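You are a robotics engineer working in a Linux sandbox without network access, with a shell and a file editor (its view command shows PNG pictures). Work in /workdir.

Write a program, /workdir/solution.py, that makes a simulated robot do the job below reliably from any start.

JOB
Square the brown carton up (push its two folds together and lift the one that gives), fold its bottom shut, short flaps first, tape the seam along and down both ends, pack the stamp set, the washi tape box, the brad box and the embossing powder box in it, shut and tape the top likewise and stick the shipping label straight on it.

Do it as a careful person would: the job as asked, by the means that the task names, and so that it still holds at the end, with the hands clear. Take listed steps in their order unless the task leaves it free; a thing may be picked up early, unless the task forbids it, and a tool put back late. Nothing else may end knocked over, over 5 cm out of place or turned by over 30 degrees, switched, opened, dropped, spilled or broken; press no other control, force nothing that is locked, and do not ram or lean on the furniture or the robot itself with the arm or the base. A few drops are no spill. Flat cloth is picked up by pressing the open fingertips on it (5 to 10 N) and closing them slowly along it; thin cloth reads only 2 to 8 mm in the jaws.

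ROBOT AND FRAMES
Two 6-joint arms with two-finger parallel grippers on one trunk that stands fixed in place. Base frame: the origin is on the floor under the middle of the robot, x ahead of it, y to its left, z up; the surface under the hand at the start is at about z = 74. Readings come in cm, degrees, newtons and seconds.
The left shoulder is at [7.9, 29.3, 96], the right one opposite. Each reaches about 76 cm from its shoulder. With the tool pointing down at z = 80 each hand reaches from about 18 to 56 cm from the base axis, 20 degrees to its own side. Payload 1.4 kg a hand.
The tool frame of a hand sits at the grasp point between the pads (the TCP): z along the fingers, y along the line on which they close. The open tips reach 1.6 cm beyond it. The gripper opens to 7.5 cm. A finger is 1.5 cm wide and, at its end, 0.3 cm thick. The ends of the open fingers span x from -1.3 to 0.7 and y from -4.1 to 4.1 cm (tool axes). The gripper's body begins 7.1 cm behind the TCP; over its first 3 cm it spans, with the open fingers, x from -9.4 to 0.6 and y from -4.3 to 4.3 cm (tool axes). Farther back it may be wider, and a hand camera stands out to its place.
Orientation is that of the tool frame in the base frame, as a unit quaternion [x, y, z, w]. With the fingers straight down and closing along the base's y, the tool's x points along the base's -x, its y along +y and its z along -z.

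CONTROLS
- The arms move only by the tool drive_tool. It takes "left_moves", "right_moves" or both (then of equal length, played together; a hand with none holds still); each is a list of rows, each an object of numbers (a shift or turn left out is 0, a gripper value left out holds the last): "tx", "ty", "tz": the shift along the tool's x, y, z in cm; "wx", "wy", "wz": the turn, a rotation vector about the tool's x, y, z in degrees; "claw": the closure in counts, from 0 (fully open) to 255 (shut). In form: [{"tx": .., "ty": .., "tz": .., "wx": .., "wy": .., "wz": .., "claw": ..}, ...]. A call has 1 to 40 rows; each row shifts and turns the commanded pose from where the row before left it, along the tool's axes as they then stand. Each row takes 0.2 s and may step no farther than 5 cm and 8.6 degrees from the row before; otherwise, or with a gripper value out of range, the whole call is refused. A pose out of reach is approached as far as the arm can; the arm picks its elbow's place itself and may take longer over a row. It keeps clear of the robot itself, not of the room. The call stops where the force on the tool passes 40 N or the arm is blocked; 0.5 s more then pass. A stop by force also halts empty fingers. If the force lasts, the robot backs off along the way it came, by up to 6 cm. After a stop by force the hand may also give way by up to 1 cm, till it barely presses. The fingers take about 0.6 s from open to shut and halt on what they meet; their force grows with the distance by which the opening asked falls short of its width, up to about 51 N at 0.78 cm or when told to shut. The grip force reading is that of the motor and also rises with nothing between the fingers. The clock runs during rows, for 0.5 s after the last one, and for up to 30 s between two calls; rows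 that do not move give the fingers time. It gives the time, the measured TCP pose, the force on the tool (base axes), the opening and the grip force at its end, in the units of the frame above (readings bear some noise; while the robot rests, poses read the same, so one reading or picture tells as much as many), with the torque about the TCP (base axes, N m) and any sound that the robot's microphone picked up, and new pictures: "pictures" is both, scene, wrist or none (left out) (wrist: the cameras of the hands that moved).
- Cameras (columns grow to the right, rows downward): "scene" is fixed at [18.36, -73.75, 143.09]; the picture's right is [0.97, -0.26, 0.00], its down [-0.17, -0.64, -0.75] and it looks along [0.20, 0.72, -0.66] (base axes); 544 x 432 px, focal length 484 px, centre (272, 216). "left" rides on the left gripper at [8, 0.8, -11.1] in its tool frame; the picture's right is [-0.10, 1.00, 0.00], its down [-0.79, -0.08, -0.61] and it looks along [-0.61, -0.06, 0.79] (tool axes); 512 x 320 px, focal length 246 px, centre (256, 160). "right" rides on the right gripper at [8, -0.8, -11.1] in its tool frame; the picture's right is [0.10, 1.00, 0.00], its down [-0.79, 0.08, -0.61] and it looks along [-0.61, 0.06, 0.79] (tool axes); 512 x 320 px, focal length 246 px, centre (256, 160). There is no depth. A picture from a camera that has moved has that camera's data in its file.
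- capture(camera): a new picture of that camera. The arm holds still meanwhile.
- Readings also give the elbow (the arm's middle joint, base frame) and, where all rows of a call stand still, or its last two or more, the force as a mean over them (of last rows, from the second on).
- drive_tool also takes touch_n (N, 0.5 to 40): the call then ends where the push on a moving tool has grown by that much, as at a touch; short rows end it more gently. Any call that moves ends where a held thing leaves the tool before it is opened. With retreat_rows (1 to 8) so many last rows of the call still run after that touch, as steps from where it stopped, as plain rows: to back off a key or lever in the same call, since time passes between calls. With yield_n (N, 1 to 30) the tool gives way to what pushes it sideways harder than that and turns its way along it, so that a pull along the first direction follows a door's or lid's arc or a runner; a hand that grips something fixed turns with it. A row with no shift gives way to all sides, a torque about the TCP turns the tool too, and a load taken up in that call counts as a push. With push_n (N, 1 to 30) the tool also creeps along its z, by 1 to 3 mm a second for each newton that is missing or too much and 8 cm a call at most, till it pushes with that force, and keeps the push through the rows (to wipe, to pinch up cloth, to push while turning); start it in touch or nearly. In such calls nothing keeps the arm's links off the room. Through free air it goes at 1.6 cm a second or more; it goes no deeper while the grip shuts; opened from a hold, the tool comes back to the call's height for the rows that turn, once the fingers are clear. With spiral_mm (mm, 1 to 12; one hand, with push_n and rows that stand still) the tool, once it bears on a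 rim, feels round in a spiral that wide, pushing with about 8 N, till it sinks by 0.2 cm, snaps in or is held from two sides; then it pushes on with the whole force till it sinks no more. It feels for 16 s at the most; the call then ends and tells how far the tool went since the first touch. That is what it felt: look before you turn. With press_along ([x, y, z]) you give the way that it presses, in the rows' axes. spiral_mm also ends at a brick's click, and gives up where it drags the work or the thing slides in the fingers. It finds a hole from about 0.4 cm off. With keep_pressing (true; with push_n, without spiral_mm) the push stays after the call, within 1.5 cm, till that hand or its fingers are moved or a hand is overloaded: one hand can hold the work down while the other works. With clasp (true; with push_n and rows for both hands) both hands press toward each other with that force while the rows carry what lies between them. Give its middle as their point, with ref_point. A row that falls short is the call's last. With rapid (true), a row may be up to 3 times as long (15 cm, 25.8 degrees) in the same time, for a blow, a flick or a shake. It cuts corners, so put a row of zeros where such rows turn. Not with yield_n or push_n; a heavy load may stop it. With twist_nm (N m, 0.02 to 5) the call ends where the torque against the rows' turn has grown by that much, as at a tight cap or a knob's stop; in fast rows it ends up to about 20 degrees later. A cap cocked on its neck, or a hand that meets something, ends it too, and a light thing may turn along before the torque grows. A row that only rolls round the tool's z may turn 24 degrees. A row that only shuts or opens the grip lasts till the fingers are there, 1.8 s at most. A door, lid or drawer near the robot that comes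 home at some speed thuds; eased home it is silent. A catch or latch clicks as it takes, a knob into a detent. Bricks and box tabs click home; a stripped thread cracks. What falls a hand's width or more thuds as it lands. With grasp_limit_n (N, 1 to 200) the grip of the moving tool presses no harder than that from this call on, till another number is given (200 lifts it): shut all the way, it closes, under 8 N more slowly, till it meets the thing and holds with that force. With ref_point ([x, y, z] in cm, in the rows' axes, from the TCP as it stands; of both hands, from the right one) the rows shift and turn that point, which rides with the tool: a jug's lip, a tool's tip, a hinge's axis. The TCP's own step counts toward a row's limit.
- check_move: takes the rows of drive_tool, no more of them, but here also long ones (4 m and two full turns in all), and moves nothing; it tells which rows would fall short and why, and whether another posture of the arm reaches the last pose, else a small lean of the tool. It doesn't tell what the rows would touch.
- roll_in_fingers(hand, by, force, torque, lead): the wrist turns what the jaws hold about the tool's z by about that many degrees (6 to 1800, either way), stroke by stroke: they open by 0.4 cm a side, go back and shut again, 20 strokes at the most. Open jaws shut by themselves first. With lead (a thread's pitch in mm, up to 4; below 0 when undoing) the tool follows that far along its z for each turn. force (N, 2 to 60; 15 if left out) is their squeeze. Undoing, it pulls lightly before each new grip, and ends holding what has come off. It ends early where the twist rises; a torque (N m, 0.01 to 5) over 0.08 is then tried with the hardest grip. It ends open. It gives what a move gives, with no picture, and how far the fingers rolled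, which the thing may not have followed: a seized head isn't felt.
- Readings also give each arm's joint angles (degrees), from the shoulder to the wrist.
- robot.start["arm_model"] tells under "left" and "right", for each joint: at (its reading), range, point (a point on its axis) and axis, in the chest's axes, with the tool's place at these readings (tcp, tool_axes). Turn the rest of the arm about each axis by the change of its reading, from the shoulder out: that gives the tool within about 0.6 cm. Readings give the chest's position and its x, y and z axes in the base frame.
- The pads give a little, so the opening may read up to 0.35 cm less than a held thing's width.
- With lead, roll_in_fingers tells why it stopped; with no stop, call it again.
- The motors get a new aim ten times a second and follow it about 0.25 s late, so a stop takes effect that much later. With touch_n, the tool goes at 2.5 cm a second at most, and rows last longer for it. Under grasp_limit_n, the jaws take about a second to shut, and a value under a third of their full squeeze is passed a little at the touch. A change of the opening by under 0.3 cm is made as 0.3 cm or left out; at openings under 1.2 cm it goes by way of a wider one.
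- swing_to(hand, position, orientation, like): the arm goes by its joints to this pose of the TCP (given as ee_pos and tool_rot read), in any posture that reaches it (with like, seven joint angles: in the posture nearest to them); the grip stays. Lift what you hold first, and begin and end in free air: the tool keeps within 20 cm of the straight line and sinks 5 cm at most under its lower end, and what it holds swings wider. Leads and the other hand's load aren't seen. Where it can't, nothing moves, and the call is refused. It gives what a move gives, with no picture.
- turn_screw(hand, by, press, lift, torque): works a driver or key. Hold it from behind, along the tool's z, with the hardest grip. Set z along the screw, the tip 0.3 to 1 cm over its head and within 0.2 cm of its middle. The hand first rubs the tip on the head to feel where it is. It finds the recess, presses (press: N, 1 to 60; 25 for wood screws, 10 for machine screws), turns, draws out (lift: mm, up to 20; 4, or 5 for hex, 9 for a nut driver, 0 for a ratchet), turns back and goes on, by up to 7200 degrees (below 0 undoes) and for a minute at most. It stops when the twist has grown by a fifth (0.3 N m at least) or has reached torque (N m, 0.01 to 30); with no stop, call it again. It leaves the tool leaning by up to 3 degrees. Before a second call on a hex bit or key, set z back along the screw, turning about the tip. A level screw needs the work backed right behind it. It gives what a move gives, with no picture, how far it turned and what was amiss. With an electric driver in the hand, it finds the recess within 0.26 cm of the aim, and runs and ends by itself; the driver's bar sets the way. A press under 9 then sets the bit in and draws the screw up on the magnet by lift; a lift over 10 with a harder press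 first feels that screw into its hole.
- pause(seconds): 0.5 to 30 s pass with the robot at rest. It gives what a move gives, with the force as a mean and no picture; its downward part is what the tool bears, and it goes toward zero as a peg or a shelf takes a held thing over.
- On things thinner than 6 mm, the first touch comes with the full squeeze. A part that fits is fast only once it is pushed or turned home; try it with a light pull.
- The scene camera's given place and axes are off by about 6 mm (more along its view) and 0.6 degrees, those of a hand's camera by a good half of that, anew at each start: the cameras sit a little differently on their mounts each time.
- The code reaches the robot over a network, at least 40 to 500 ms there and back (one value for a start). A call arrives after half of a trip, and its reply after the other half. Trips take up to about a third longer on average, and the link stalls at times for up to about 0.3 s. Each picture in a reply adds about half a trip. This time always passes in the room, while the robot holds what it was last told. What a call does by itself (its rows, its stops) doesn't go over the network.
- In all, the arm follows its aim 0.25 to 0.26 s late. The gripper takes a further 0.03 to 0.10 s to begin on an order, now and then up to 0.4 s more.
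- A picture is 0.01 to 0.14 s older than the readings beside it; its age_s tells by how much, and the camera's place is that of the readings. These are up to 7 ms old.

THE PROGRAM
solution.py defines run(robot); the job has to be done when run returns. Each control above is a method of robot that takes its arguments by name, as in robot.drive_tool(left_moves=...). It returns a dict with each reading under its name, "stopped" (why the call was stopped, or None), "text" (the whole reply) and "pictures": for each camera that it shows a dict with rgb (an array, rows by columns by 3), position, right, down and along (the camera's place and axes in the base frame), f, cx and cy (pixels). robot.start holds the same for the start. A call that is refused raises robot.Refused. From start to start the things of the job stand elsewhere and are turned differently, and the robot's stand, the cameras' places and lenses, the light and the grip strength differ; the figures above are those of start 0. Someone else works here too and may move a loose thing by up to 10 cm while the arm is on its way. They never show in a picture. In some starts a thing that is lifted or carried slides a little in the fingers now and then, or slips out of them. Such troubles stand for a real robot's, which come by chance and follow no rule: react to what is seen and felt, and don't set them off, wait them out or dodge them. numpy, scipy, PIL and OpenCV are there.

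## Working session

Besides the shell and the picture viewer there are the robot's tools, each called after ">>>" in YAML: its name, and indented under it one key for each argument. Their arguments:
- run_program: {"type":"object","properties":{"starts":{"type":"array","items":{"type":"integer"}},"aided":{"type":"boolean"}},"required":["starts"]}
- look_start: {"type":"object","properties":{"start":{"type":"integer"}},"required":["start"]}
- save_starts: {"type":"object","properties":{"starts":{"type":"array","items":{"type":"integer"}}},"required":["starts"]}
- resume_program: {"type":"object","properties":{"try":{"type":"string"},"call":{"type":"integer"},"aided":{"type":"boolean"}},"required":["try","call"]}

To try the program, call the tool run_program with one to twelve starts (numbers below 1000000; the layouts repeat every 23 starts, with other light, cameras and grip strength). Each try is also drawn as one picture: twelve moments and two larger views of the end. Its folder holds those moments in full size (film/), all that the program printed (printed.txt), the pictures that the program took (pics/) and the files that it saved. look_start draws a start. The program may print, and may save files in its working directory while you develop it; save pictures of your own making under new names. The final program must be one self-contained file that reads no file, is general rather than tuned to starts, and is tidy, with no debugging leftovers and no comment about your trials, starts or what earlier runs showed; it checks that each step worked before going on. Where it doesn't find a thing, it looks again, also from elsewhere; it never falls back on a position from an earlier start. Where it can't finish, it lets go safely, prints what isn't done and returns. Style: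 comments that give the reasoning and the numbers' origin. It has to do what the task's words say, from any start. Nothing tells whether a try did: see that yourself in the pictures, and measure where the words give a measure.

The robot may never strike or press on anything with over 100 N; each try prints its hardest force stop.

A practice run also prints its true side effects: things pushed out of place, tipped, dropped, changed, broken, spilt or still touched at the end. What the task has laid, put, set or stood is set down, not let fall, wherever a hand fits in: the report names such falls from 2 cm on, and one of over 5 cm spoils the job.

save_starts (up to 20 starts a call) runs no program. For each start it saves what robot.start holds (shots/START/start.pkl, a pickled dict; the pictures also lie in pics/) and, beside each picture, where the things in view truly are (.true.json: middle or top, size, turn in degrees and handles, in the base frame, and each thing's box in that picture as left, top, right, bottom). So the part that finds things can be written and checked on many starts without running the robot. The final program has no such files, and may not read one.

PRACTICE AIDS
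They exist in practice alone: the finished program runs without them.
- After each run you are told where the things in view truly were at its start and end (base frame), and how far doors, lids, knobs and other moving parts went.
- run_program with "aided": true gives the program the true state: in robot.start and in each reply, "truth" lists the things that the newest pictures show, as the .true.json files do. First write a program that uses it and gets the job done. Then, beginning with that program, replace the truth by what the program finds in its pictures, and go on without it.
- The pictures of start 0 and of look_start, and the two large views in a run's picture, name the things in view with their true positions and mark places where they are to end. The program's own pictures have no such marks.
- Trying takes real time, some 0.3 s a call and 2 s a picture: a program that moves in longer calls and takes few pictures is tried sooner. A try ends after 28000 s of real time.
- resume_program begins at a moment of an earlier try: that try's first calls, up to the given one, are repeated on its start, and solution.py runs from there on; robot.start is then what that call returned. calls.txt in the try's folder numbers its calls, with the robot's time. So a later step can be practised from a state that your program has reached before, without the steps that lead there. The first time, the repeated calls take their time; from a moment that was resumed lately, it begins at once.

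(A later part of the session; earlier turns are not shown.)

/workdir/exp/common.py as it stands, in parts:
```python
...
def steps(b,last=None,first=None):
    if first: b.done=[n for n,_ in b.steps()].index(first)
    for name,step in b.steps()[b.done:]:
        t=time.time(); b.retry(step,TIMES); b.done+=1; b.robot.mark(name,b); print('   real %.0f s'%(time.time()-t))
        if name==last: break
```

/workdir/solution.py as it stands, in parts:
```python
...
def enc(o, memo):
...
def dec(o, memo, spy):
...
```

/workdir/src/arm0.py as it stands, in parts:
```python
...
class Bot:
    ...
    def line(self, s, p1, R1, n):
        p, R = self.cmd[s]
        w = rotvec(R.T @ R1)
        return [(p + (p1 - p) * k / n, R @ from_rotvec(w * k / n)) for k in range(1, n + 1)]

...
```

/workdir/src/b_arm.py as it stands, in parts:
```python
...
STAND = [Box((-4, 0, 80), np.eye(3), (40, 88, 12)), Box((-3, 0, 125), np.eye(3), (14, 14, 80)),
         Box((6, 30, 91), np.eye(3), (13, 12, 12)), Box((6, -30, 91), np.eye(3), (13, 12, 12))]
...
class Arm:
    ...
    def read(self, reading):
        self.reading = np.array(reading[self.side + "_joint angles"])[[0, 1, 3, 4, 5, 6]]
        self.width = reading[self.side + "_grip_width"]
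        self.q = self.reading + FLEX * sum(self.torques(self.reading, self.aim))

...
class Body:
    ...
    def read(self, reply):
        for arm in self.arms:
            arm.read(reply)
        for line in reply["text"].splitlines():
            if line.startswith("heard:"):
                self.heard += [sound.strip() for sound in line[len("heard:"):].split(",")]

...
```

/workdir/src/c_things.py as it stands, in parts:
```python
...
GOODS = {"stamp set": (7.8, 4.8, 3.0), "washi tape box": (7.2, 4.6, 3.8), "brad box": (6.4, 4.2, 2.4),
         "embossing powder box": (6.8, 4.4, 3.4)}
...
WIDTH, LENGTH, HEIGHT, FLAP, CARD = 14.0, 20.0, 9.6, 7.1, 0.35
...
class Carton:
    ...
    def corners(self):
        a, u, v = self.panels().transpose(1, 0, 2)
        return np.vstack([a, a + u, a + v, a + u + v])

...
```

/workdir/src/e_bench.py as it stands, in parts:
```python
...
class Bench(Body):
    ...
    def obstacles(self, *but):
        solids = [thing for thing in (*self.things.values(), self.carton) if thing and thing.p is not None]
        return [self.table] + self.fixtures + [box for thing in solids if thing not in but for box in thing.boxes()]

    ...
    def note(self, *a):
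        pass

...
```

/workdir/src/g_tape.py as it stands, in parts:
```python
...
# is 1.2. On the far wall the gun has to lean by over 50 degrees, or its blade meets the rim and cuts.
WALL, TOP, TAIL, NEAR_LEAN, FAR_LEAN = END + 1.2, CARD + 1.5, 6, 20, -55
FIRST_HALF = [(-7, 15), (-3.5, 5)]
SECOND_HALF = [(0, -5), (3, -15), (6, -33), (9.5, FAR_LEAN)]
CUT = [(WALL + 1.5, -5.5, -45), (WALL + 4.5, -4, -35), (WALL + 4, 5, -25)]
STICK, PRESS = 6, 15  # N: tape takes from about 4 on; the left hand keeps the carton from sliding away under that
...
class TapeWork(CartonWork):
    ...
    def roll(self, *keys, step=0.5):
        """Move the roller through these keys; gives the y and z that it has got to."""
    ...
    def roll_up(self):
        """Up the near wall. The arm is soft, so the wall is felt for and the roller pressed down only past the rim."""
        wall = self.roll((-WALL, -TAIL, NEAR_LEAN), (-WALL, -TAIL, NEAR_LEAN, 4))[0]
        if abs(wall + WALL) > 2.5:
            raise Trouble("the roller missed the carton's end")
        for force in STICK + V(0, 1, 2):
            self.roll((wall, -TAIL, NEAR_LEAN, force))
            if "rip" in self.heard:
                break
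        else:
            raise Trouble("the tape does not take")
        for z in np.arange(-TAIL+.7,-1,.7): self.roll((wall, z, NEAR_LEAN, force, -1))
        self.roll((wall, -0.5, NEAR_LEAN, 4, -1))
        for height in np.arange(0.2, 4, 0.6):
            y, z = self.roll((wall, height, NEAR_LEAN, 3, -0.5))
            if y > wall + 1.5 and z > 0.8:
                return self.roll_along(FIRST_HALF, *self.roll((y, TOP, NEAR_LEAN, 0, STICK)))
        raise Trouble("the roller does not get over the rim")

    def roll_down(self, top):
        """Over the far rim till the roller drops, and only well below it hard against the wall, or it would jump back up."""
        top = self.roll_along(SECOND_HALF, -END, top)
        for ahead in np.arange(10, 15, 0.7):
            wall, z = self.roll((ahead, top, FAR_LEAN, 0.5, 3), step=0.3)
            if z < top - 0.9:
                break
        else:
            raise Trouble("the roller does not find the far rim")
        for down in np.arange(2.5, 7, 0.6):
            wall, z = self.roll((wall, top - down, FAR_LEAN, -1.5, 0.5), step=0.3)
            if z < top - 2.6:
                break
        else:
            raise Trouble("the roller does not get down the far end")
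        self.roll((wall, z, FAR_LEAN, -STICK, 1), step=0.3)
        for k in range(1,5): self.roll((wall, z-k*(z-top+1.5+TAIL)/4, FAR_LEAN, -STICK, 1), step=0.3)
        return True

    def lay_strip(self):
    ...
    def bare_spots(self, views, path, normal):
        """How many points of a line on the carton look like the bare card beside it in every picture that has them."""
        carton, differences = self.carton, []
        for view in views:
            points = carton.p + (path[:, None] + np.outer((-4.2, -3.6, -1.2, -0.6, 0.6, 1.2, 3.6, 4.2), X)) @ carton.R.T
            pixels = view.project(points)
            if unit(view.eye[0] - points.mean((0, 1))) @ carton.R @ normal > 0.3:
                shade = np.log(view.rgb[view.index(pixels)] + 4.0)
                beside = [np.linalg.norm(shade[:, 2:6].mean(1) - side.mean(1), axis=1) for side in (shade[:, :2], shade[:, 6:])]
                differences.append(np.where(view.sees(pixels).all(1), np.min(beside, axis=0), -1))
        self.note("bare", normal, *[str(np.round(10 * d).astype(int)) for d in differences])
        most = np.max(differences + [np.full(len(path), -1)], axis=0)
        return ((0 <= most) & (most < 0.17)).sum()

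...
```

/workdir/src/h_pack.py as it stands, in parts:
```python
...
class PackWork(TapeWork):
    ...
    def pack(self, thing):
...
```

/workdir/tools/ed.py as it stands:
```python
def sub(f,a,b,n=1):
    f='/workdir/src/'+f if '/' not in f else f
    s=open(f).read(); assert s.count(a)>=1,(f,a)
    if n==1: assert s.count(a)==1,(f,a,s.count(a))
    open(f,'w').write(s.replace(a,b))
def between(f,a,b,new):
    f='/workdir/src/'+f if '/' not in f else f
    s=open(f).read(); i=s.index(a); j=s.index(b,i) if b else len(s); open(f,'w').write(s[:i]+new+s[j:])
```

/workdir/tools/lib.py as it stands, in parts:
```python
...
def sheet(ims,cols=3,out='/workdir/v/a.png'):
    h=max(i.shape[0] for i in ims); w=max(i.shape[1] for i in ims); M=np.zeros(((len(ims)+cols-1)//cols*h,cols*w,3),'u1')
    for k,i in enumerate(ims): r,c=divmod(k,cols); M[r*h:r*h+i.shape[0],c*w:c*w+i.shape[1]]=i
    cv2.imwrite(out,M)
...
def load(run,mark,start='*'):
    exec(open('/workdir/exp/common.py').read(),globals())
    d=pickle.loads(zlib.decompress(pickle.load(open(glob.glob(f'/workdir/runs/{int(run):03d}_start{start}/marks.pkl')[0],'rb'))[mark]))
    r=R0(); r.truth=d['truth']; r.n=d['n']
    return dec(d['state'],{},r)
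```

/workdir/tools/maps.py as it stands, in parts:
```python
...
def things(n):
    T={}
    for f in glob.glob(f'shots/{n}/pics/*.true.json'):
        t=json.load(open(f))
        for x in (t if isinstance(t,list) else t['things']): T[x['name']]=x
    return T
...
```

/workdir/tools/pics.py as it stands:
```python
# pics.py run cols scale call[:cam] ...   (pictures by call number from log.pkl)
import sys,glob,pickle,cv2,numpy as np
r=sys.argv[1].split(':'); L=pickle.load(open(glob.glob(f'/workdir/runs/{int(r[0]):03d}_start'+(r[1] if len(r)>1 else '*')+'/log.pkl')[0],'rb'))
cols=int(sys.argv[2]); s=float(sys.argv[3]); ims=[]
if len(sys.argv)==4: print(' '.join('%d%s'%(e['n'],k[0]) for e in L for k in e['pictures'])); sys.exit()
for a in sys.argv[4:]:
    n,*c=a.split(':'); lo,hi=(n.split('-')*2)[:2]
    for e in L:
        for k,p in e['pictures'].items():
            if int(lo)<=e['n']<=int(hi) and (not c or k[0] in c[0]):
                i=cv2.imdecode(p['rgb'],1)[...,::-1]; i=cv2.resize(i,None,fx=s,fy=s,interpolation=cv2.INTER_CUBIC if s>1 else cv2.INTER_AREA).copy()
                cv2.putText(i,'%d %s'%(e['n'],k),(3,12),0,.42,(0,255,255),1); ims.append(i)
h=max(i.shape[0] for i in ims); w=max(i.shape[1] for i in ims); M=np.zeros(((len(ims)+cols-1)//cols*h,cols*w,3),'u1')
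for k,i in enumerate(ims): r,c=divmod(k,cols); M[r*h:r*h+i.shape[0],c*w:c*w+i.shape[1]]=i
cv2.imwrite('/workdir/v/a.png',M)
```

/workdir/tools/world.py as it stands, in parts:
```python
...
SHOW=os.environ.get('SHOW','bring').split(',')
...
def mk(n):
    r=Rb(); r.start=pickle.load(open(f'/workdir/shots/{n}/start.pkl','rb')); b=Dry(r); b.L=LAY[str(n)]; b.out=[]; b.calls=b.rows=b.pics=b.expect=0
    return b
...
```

>>> resume_program:
  try: "079_start13"
  call: 689
  aided: true

```text
start 13: the program ran to its end; ended at 1616 s after 165 calls; force stops 0; side effects: none; picture: runs/084_start13/film.png
truly, at the start (base frame, cm): brown carton middle [36.8, -6.3, 74.2], turned -91.0 degrees; stamp set middle [31.6, 10.8, 75.5], turned -42.0 degrees; brown carton inside top [32.6, -6.2, 81.3], turned -91.0 degrees; washi tape box middle [28.4, 20.3, 75.9], turned 1.0 degrees; brad box middle [46.5, 8.0, 75.2], turned 86.0 degrees; embossing powder box middle [46.3, 18.0, 75.7], turned 12.0 degrees; shipping label middle [56.2, 17.2, 81.5], turned -87.0 degrees; brown carton left bottom flap middle [28.9, -3.1, 74.8], turned to 0.0 degrees (shut 90.0, open 0.0); brown carton front bottom flap middle [28.4, -6.1, 74.2], turned to 0.0 degrees (shut 90.0, open 0.0); brown carton back bottom flap middle [28.1, -20.1, 75.1], turned to 0.0 degrees (shut 90.0, open 0.0); brown carton left wall middle [36.9, -3.3, 74.8], turned to 2.0 degrees (shut 90.0, open 0.0); brown carton right bottom flap middle [28.4, -23.1, 74.4], turned to -0.0 degrees (shut 90.0, open 0.0); brown carton back wall middle [36.5, -20.3, 75.1], turned to 178.0 degrees (shut 90.0, open 0.0); brown carton right wall middle [36.4, -23.3, 74.4], turned to 2.0 degrees (shut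 90.0, open 0.0); brown carton left top flap middle [44.9, -3.5, 74.8], turned to 0.0 degrees (shut 90.0, open 0.0); brown carton front top flap middle [45.2, -6.5, 74.2], turned to 0.0 degrees (shut 90.0, open 0.0)
truly, at the end (base frame, cm): brown carton middle [49.6, -13.7, 79.0], turned -56.0 degrees; shipping label middle [43.5, -17.9, 84.0], turned -146.0 degrees; brown carton left top flap middle [39.9, -12.2, 83.1], turned to 94.4 degrees (shut 90.0, open 0.0); brown carton back top flap middle [40.6, -19.7, 83.8], turned to 90.4 degrees (shut 90.0, open 0.0); brown carton back wall middle [37.6, -21.7, 79.0], turned to 89.5 degrees (shut 90.0, open 0.0); brown carton front top flap middle [46.7, -15.7, 83.8], turned to 90.4 degrees (shut 90.0, open 0.0); brown carton right top flap middle [47.4, -23.2, 83.4], turned to 90.7 degrees (shut 90.0, open 0.0); brown carton left wall middle [37.9, -9.3, 79.0], turned to 90.5 degrees (shut 90.0, open 0.0); red tape gun middle [42.3, -41.6, 76.9], turned 10.0 degrees; brown carton right wall middle [49.3, -26.1, 79.0], turned to 90.5 degrees (shut 90.0, open 0.0); label feeder middle [58.8, 17.3, 77.7], turned -87.0 degrees; carton leaflet middle [70.8, -12.6, 87.3], turned -89.0 degrees
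truly, parts that move: brown carton left bottom flap turns from 90 (shut) to 0 (open) degrees: 0 at the start, 0 to 89.7 on the way, 89.7 at the end; brown carton front bottom flap turns from 90 (shut) to 0 (open) degrees: 0 at the start, 0 to 90 on the way, 90 at the end; brown carton back bottom flap turns from 90 (shut) to 0 (open) degrees: 0 at the start, 0 to 90 on the way, 90 at the end; brown carton left wall turns from 90 (shut) to 0 (open) degrees: 2 at the start, 2 to 90.5 on the way, 90.5 at the end; brown carton right bottom flap turns from 90 (shut) to 0 (open) degrees: -0 at the start, -0 to 89.7 on the way, 89.7 at the end; brown carton back wall turns from 90 (shut) to 0 (open) degrees: 178 at the start, 89.5 to 178 on the way, 89.5 at the end; brown carton right wall turns from 90 (shut) to 0 (open) degrees: 2 at the start, 2 to 90.5 on the way, 90.5 at the end; brown carton left top flap turns from 90 (shut) to 0 (open) degrees: 0 at the start, 0 to 94.6 on the way, 94.4 at the end
2.2 -5.3 20 6.0 -1) [0.1 -12.4 -5.0] 
#749 roll (-12.2 -4.6 20 6.0 -1) [0.1 -12.4 -4.5] 
   >>#750 ['heard: snap, rip']
#750 roll (-12.2 -3.9 20 6.0 -1) [-0.0 -12.3 -3.9] 
   >>#751 ['heard: rip']
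#751 roll (-12.2 -3.2 20 6.0 -1) [-0.0 -12.3 -3.3] 
#752 roll (-12.2 -2.5 20 6.0 -1) [-0.0 -12.3 -2.7] 
#753 roll (-12.2 -1.8 20 6.0 -1) [-0.0 -12.3 -2.0] 
   >>#754 ['heard: rip']
#754 roll (-12.2 -1.1 20 6.0 -1) [-0.1 -12.3 -1.2] 
#755 roll (-12.2 -0.5 20 4 -1) [-0.1 -12.2 -0.4] 
#756 roll (-12.2 0.2 20 3 -0.5) [-0.3 -11.9 0.3] 
   >>#757 ['heard: rip']
#757 roll (-12.2 0.8 20 3 -0.5) [-0.8 -9.8 1.7] 
   >>#758 ['heard: rip']
#758 roll (-9.8 1.9 20 0 6) [-0.4 -8.5 1.8] 
   >>#759 ['heard: rip']
#759 roll (-7 1.8 15 1 6) [0.5 -6.6 1.8] 
   >>#760 ['heard: rip']
#760 roll (-3.5 1.8 5 1 6) [0.3 -3.1 1.8] 
   >>#764 ['heard: rip']
#764 roll (0 1.8 -5 1 6) [0.2 0.3 1.9] 
   >>#765 ['heard: rip']
#765 roll (3 1.9 -15 1 6) [0.1 3.4 1.9] 
   >>#766 ['heard: rip']
#766 roll (6 1.9 -33 1 6) [0.2 6.3 1.9] 
   >>#767 ['heard: rip']
#767 roll (9.5 1.9 -55 1 6) [-0.1 9.4 1.7] 
#768 roll (10.0 1.7 -55 0.5 3) [-0.0 9.8 1.5] 
#769 roll (10.7 1.7 -55 0.5 3) [0.3 11.9 0.2] 
#770 roll (11.9 -0.79 -55 -1.5 0.5) [0.3 12.1 -0.7] 
#771 roll (12.1 -1.4 -55 -1.5 0.5) [0.0 12.2 -1.3] 
   >>#772 ['heard: rip']
#772 roll (12.2 -1.3 -55 -6 1) [-0.1 12.1 -1.8] 
#773 roll (12.2 -2.5 -55 -6 1) [0.1 12.1 -2.6] 
   >>#774 ['heard: rip']
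#774 roll (12.2 -3.6 -55 -6 1) [0.0 12.1 -3.7] 
   >>#775 ['heard: snap, rip']
#775 roll (12.2 -4.7 -55 -6 1) [0.0 12.2 -4.7] 
   >>#776 ['heard: rip']
#776 roll (12.2 -5.8 -55 -6 1) [-0.1 12.2 -5.9] 
   >>#777 ['heard: snap']
#777 roll (15.5 5 -25) [0.1 15.6 5.0] 
#793 watch C(43.9,-18.0,34.1 s90) 0.34 [90.0 88.0 90.0 88.0] true(43.6,-17.6,79.0,34.0) s90 b:90/90/90/90 t:94/92/90/90
#793 bare [0.0 0.0 1.0] [-10 -10 -10 -10 -10 -10 -10 -10 -10 -10 -10 -10 -10 -10 -10   8   9   8   8] [  3   4   5   5 -10 -10 -10 -10 -10 -10 -10 -10 -10 -10 -10 -10 -10 -10 -10] [9 8 9 9 8 8 9 9 7 7 8 8 7 7 6 6 6 5 4] [7 8 7 7 8 7 7 7 8 7 8 8 8 8 9 8 9 9 9] [-10 -10 -10 -10 -10 -10 -10 -10 -10 -10 -10 -10 -10 -10 -10 -10 -10 -10 -10] 
#793 bare [0.0 1.0 0.0] [6 6 5 5] [4 4 2 2] 
#793 bare [-0.0 -1.0 -0.0] 
MARK taped2 793 t 1493.7
   real 139 s
MARK restored 813 t 1524.2
   real 16 s
#825 peeled 0.02 
#834 hanging 
#838 laid 
MARK labelled 849 t 1608.1
   real 56 s
#854 watch C(43.6,-18.0,33.8 s90) 0.4 [90.0 88.0 90.0 88.0] true(43.6,-17.7,79.0,34.2) s90 b:90/90/90/90 t:94/91/90/90
```

```bash
cd /workdir; python tools/pics.py 084 3 1; python tools/pics.py 084 3 1 691 786-789 826-853:lr
```

```text
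0s 691l 693r 694s 696r 707r 708s 710l 712r 713s 715r 716s 718r 732l 734l 735s 737s 738l 739r 786l 788r 790l 792r 793s 795r 796s 798r 809r 810s 812r 813s 815l 816s 818l 823s 824l 825r 827s 828l 829r 832s 833l 834r 836s 837l 838r 851l 853r 854s
```

View /workdir/v/a.png

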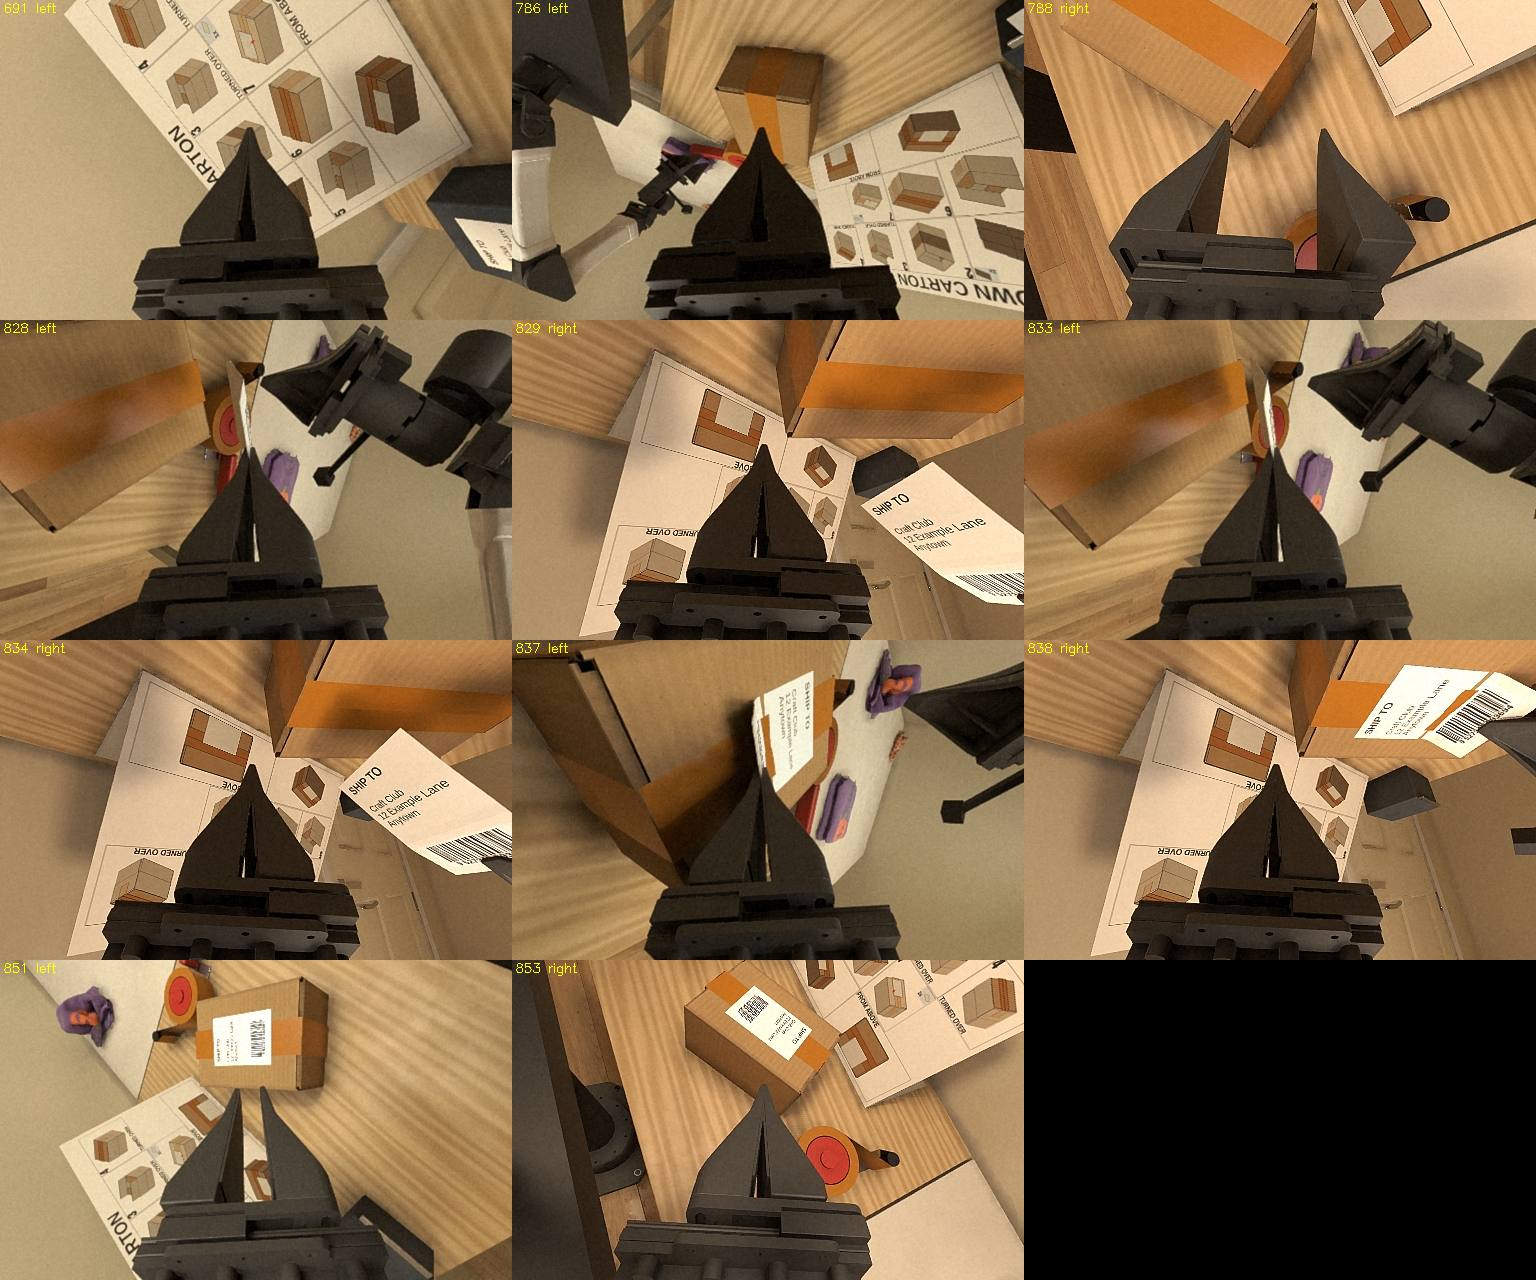

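```bash
cd /workdir
python - <<'E'
exec(open('tools/ed.py').read())
f='g_tape.py'
sub(f,'END + 1.2, CARD + 1.5, 6, 20, -55','END + 1.2, CARD + 1.5, 5.2, 20, -55\nOWN_TAIL = 3.2  # lower down the roller may be on the other strip\'s tail, and a snap there means no gap')
sub(f,'''        for z in np.arange(-TAIL+.7,-1,.7): self.roll((wall, z, NEAR_LEAN, force, -1))
        self.roll((wall, -0.5, NEAR_LEAN, 4, -1))
''','''        self.roll((wall, -OWN_TAIL, NEAR_LEAN, force, -1))
        self.heard = []
        self.roll((wall, -1, NEAR_LEAN, force, -1), (wall, -0.5, NEAR_LEAN, 4, -1))
''')
sub(f,'''        self.roll((wall, z, FAR_LEAN, -STICK, 1), step=0.3)
        for k in range(1,5): self.roll((wall, z-k*(z-top+1.5+TAIL)/4, FAR_LEAN, -STICK, 1), step=0.3)
        return True
''','''        before = len(self.heard)
        self.roll((wall, z, FAR_LEAN, -STICK, 1), (wall, -OWN_TAIL, FAR_LEAN, -STICK, 1), step=0.3)
        whole = "snap" not in self.heard and "rip" in self.heard[before:] and self.heard.count("rip") >= 8
        self.note("heard", self.heard)
        self.roll((wall, -TAIL, FAR_LEAN, -STICK, 1), step=0.3)
        return whole
''')
sub(f,'CUT = [(WALL + 1.5, -5.5, -45)','CUT = [(WALL + 1.5, -5, -45)')
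sub(f,'@ normal > 0.3:','@ normal > 0.2:')
E
cat tools/layouts.json | python -c "
import json,sys
L=json.load(sys.stdin)
for k,v in L.items(): print(k,'dx %.0f dy %.0f leaf %.0f'%(v['dx'],v['dy'],v['leaf']),'flat',[round(a) for a in v['flat']],*[n[:3]+str([round(a) for a in x]).replace(' ','') for n,x in v['things'].items()])
"; tail -n 3 /tmp/world.txt
```

```text
0 dx 5 dy 0 leaf 62 flat [33, -15, 9] sta[30,7,0] was[30,14,-170] bra[51,1,-5] emb[44,11,153] lab[57,13,-3]
1 dx 0 dy -5 leaf 56 flat [40, -27, 18] sta[32,0,12] was[27,9,-94] bra[43,1,5] emb[34,9,-98] lab[51,6,-2]
2 dx 0 dy 0 leaf 56 flat [32, -20, 22] sta[29,5,161] was[23,17,-5] bra[42,8,-69] emb[50,-11,-55] lab[53,12,-3]
3 dx 0 dy 5 leaf 56 flat [32, -15, 27] sta[22,11,174] was[39,11,-1] bra[45,-3,77] emb[22,20,160] lab[52,16,3]
4 dx 20 dy -5 leaf 76 flat [47, -25, -3] sta[50,0,96] was[46,9,-21] bra[60,-3,-45] emb[57,10,0] lab[71,7,6]
5 dx 10 dy -10 leaf 66 flat [42, -28, 0] sta[41,-6,5] was[37,6,82] bra[60,-12,122] emb[52,6,171] lab[61,1,0]
6 dx 5 dy 10 leaf 62 flat [34, -11, 10] sta[54,1,176] was[30,24,105] bra[45,16,-120] emb[31,14,142] lab[58,22,-4]
7 dx 10 dy -5 leaf 66 flat [38, -25, 3] sta[35,1,-2] was[35,10,136] bra[50,0,8] emb[45,10,-57] lab[61,6,0]
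8 dx 15 dy -10 leaf 72 flat [47, -29, 10] sta[48,-5,163] was[41,4,-34] bra[57,-4,96] emb[53,6,-22] lab[66,2,-3]
9 dx 15 dy -5 leaf 72 flat [53, -24, 2] sta[37,-3,129] was[42,8,13] bra[51,1,-9] emb[53,9,-30] lab[66,8,1]
10 dx 15 dy 5 leaf 72 flat [48, -11, 9] sta[41,11,160] was[36,21,12] bra[51,13,61] emb[56,22,-23] lab[66,17,-2]
11 dx 15 dy -5 leaf 72 flat [42, -25, 15] sta[38,6,-77] was[52,-1,67] bra[64,-12,159] emb[47,8,-4] lab[62,7,-5]
12 dx 5 dy -5 leaf 62 flat [40, -24, -10] sta[26,2,79] was[37,8,-7] bra[34,-1,102] emb[46,3,-2] lab[56,7,-3]
13 dx 5 dy 5 leaf 62 flat [37, -13, -1] sta[32,11,-42] was[28,20,1] bra[46,8,86] emb[46,18,12] lab[56,17,3]
14 dx 10 dy -10 leaf 66 flat [45, -28, 0] sta[35,-3,0] was[37,5,71] bra[44,-2,92] emb[46,5,0] lab[61,1,0]
15 dx 15 dy 10 leaf 72 flat [48, -8, 0] sta[44,16,111] was[36,25,179] bra[67,7,60] emb[46,28,161] lab[66,21,0]
16 dx 10 dy -5 leaf 66 flat [45, -22, -28] sta[40,2,-114] was[37,12,2] bra[53,2,-144] emb[52,11,-10] lab[65,7,5]
17 dx 15 dy 0 leaf 72 flat [47, -19, 10] sta[45,7,-13] was[44,16,-77] bra[55,5,-163] emb[56,14,144] lab[70,12,3]
18 dx 10 dy -10 leaf 66 flat [46, -28, 2] sta[46,-3,147] was[36,6,-8] bra[62,-15,123] emb[35,-2,18] lab[64,2,0]
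19 dx 10 dy -5 leaf 66 flat [42, -23, 0] sta[41,0,-62] was[35,10,0] bra[52,3,120] emb[59,-7,103] lab[61,6,0]
20 dx 15 dy 5 leaf 72 flat [48, -14, -1] sta[43,10,146] was[38,19,2] bra[55,9,-58] emb[54,20,-162] lab[64,16,0]
21 dx 15 dy 5 leaf 72 flat [42, -13, 10] sta[38,13,8] was[37,21,9] bra[51,10,174] emb[54,18,-105] lab[70,17,8]
22 dx 15 dy 5 leaf 72 flat [48, -13, 0] sta[40,12,0] was[36,20,-108] bra[67,4,111] emb[55,14,-73] lab[66,16,0]
20 ok 42s calls 453 rows 4177 pics 132 | 
21 ok 38s calls 443 rows 4071 pics 127 | 
22 BAD 23s calls 251 rows 2338 pics 84 | FAIL brad : the brad box is out of reach ['pack', 'fetch', 'relay']
```

```bash
cd /workdir && export OMP_NUM_THREADS=1 OPENBLAS_NUM_THREADS=1; cat > /tmp/t6.py <<'E'
__name__='x'; exec(open('/workdir/tools/world.py').read())
def top(b,text,extra=()):
    im=np.full((330,400,3),255,'u1'); P=lambda p:np.c_[200-(p[:,1]+10)*4.4,330-(p[:,0]-10)*4.4].astype('i4')
    for bx in b.obstacles()[1:]+STAND[:1]+list(extra): cv2.polylines(im,[cv2.convexHull(P(bx.corners()))],True,(90,90,90),1)
    for t in b.things.values():
        if t.p is not None: cv2.putText(im,t.name[:2],tuple((P(t.p[None])[0]+(-8,4)).tolist()),0,.4,(0,0,255),1)
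    cv2.line(im,*map(tuple,P(np.array([[b.near_edge,40],[b.near_edge,-60]])).tolist()),(0,150,0))
    cv2.putText(im,text,(3,12),0,.42,(255,0,0),1); return im
def upto(n,last):
    b=mk(n)
    for name,step in b.steps():
        step()
        if name==last: return b
E
cat > /tmp/t7.py <<'E'
exec(open('/tmp/t6.py').read())
def f(n):
    b=upto(n,'spread'); b.robot=None; return n,enc(b,{})
from multiprocessing import Pool
import __main__; f.__module__='__main__'
with Pool(2) as p: S=dict(p.map(f,[n for n in range(23) if n!=3]))
pickle.dump(S,open('/tmp/spread.pkl','wb'))
E
time python /tmp/t7.py; cat > /tmp/t8.py <<'E'
exec(open('/tmp/t6.py').read())
S=pickle.load(open('/tmp/spread.pkl','rb')); ims=[]; SHOW[:]=['relay']
for n in (1,5,7,8,11,12,14,15,16,19,22):
    b=dec(S[n],{},None); b.out=[]
    try:
        for name in GOODS: b.pack(b.things[name])
    except Trouble as e: print(n,b.out[-1])
    ims.append(top(b,'%d %s'%(n,name)))
sheet(ims,4)
E
python /tmp/t8.py
```

```text
1 relay brad  [42.7, 0.9, 5.0] 197 0 None -inf
5 relay stamp [40.9, -5.5, 5.0] 177 0 None -inf
7 relay stamp [34.8, 0.9, -2.0] 225 0 None -inf
8 relay brad  [57.2, -4.2, 96.0] 82 0 None -inf
11 relay washi [52.3, -1.2, 67.0] 222 0 None -inf
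12 relay embos [45.9, 2.7, -2.0] 388 0 None -inf
14 relay stamp [35.0, -3.2, 0.0] 165 0 None -inf
15 relay brad  [66.9, 7.2, 60.0] 113 0 None -inf
16 relay brad  [53.1, 1.6, -144.0] 237 0 None -inf
19 relay stamp [41.1, 0.3, -62.0] 182 0 None -inf
22 relay brad  [67.2, 3.9, 111.0] 118 0 None -inf
real	1m38.937s
user	3m6.983s
sys	0m0.213s
```

View /workdir/v/a.png

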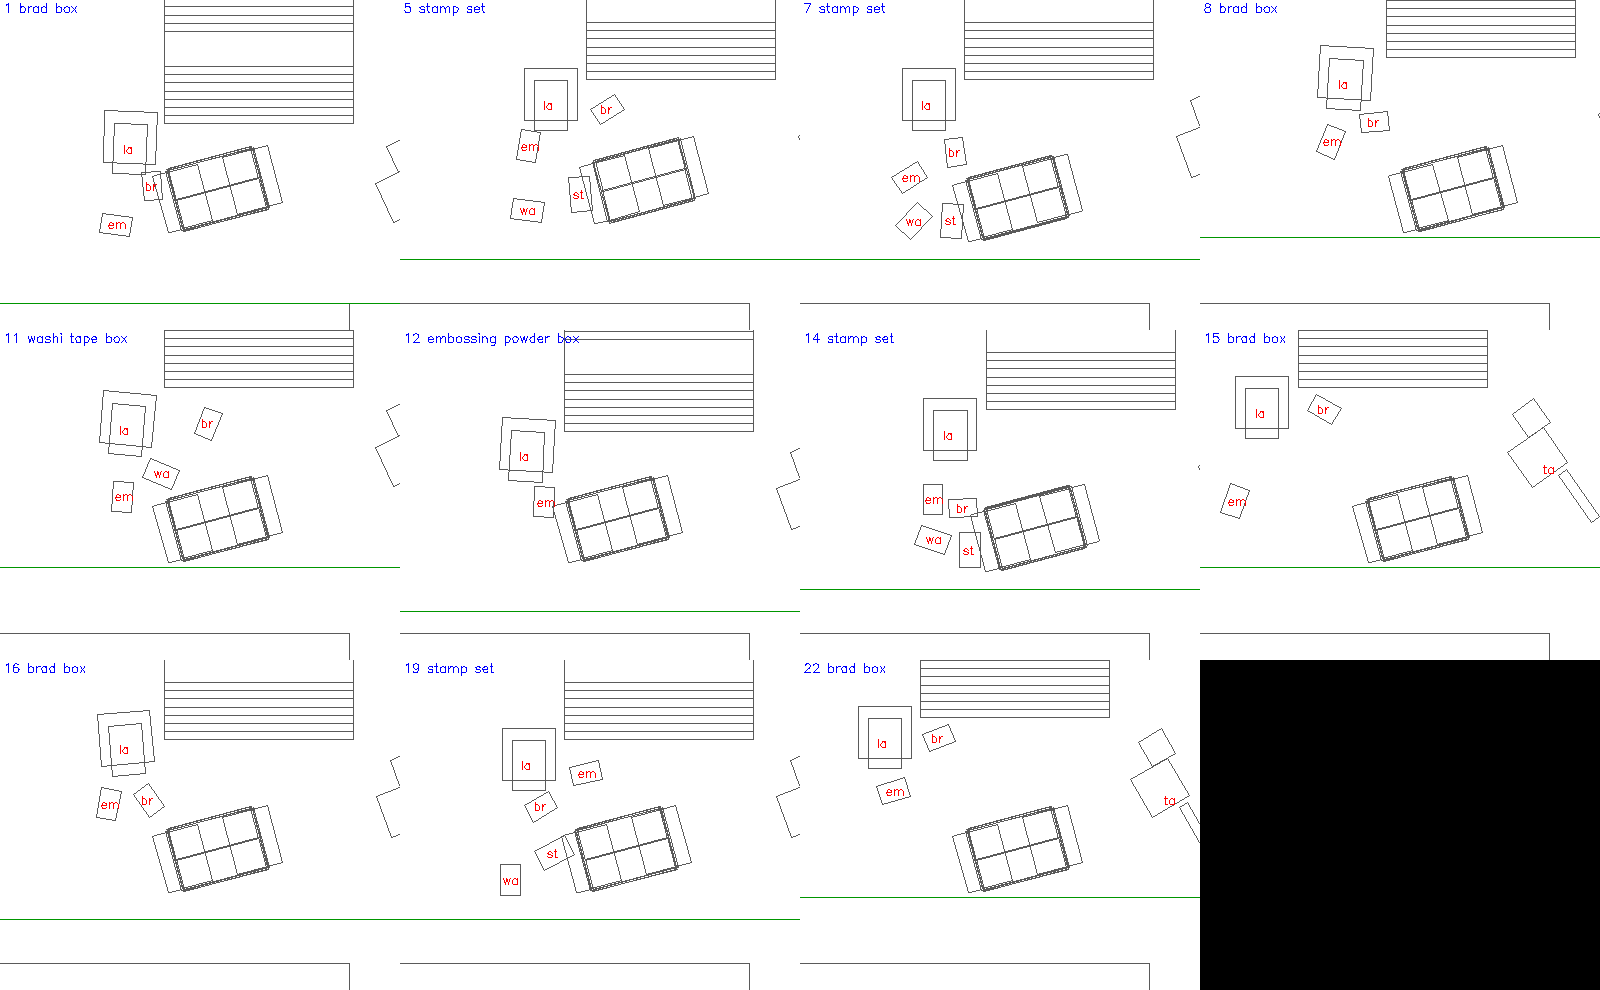

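```bash
cd /workdir && ls && wc -l src/*.py exp/common.py tools/*.py
```

```text
bak
exp
old
pics
runs
shots
solution.py
src
start0
tools
v
   154 src/a_kin.py
   142 src/arm0.py
   329 src/b_arm.py
   131 src/c_things.py
   284 src/d_see.py
    78 src/dev.py
   379 src/e_bench.py
   420 src/f_carton.py
   333 src/g_tape.py
   216 src/h_pack.py
    55 src/i_job.py
   119 src/kin.py
    39 exp/common.py
     9 tools/build.py
    11 tools/cls.py
     9 tools/crop.py
    32 tools/dry.py
     8 tools/ed.py
    22 tools/fitkin.py
    16 tools/layouts.py
    58 tools/lib.py
    33 tools/maps.py
    13 tools/mont.py
    15 tools/pics.py
    16 tools/rect.py
    18 tools/stiff.py
    50 tools/truecam.py
    87 tools/world.py
  3076 total
```

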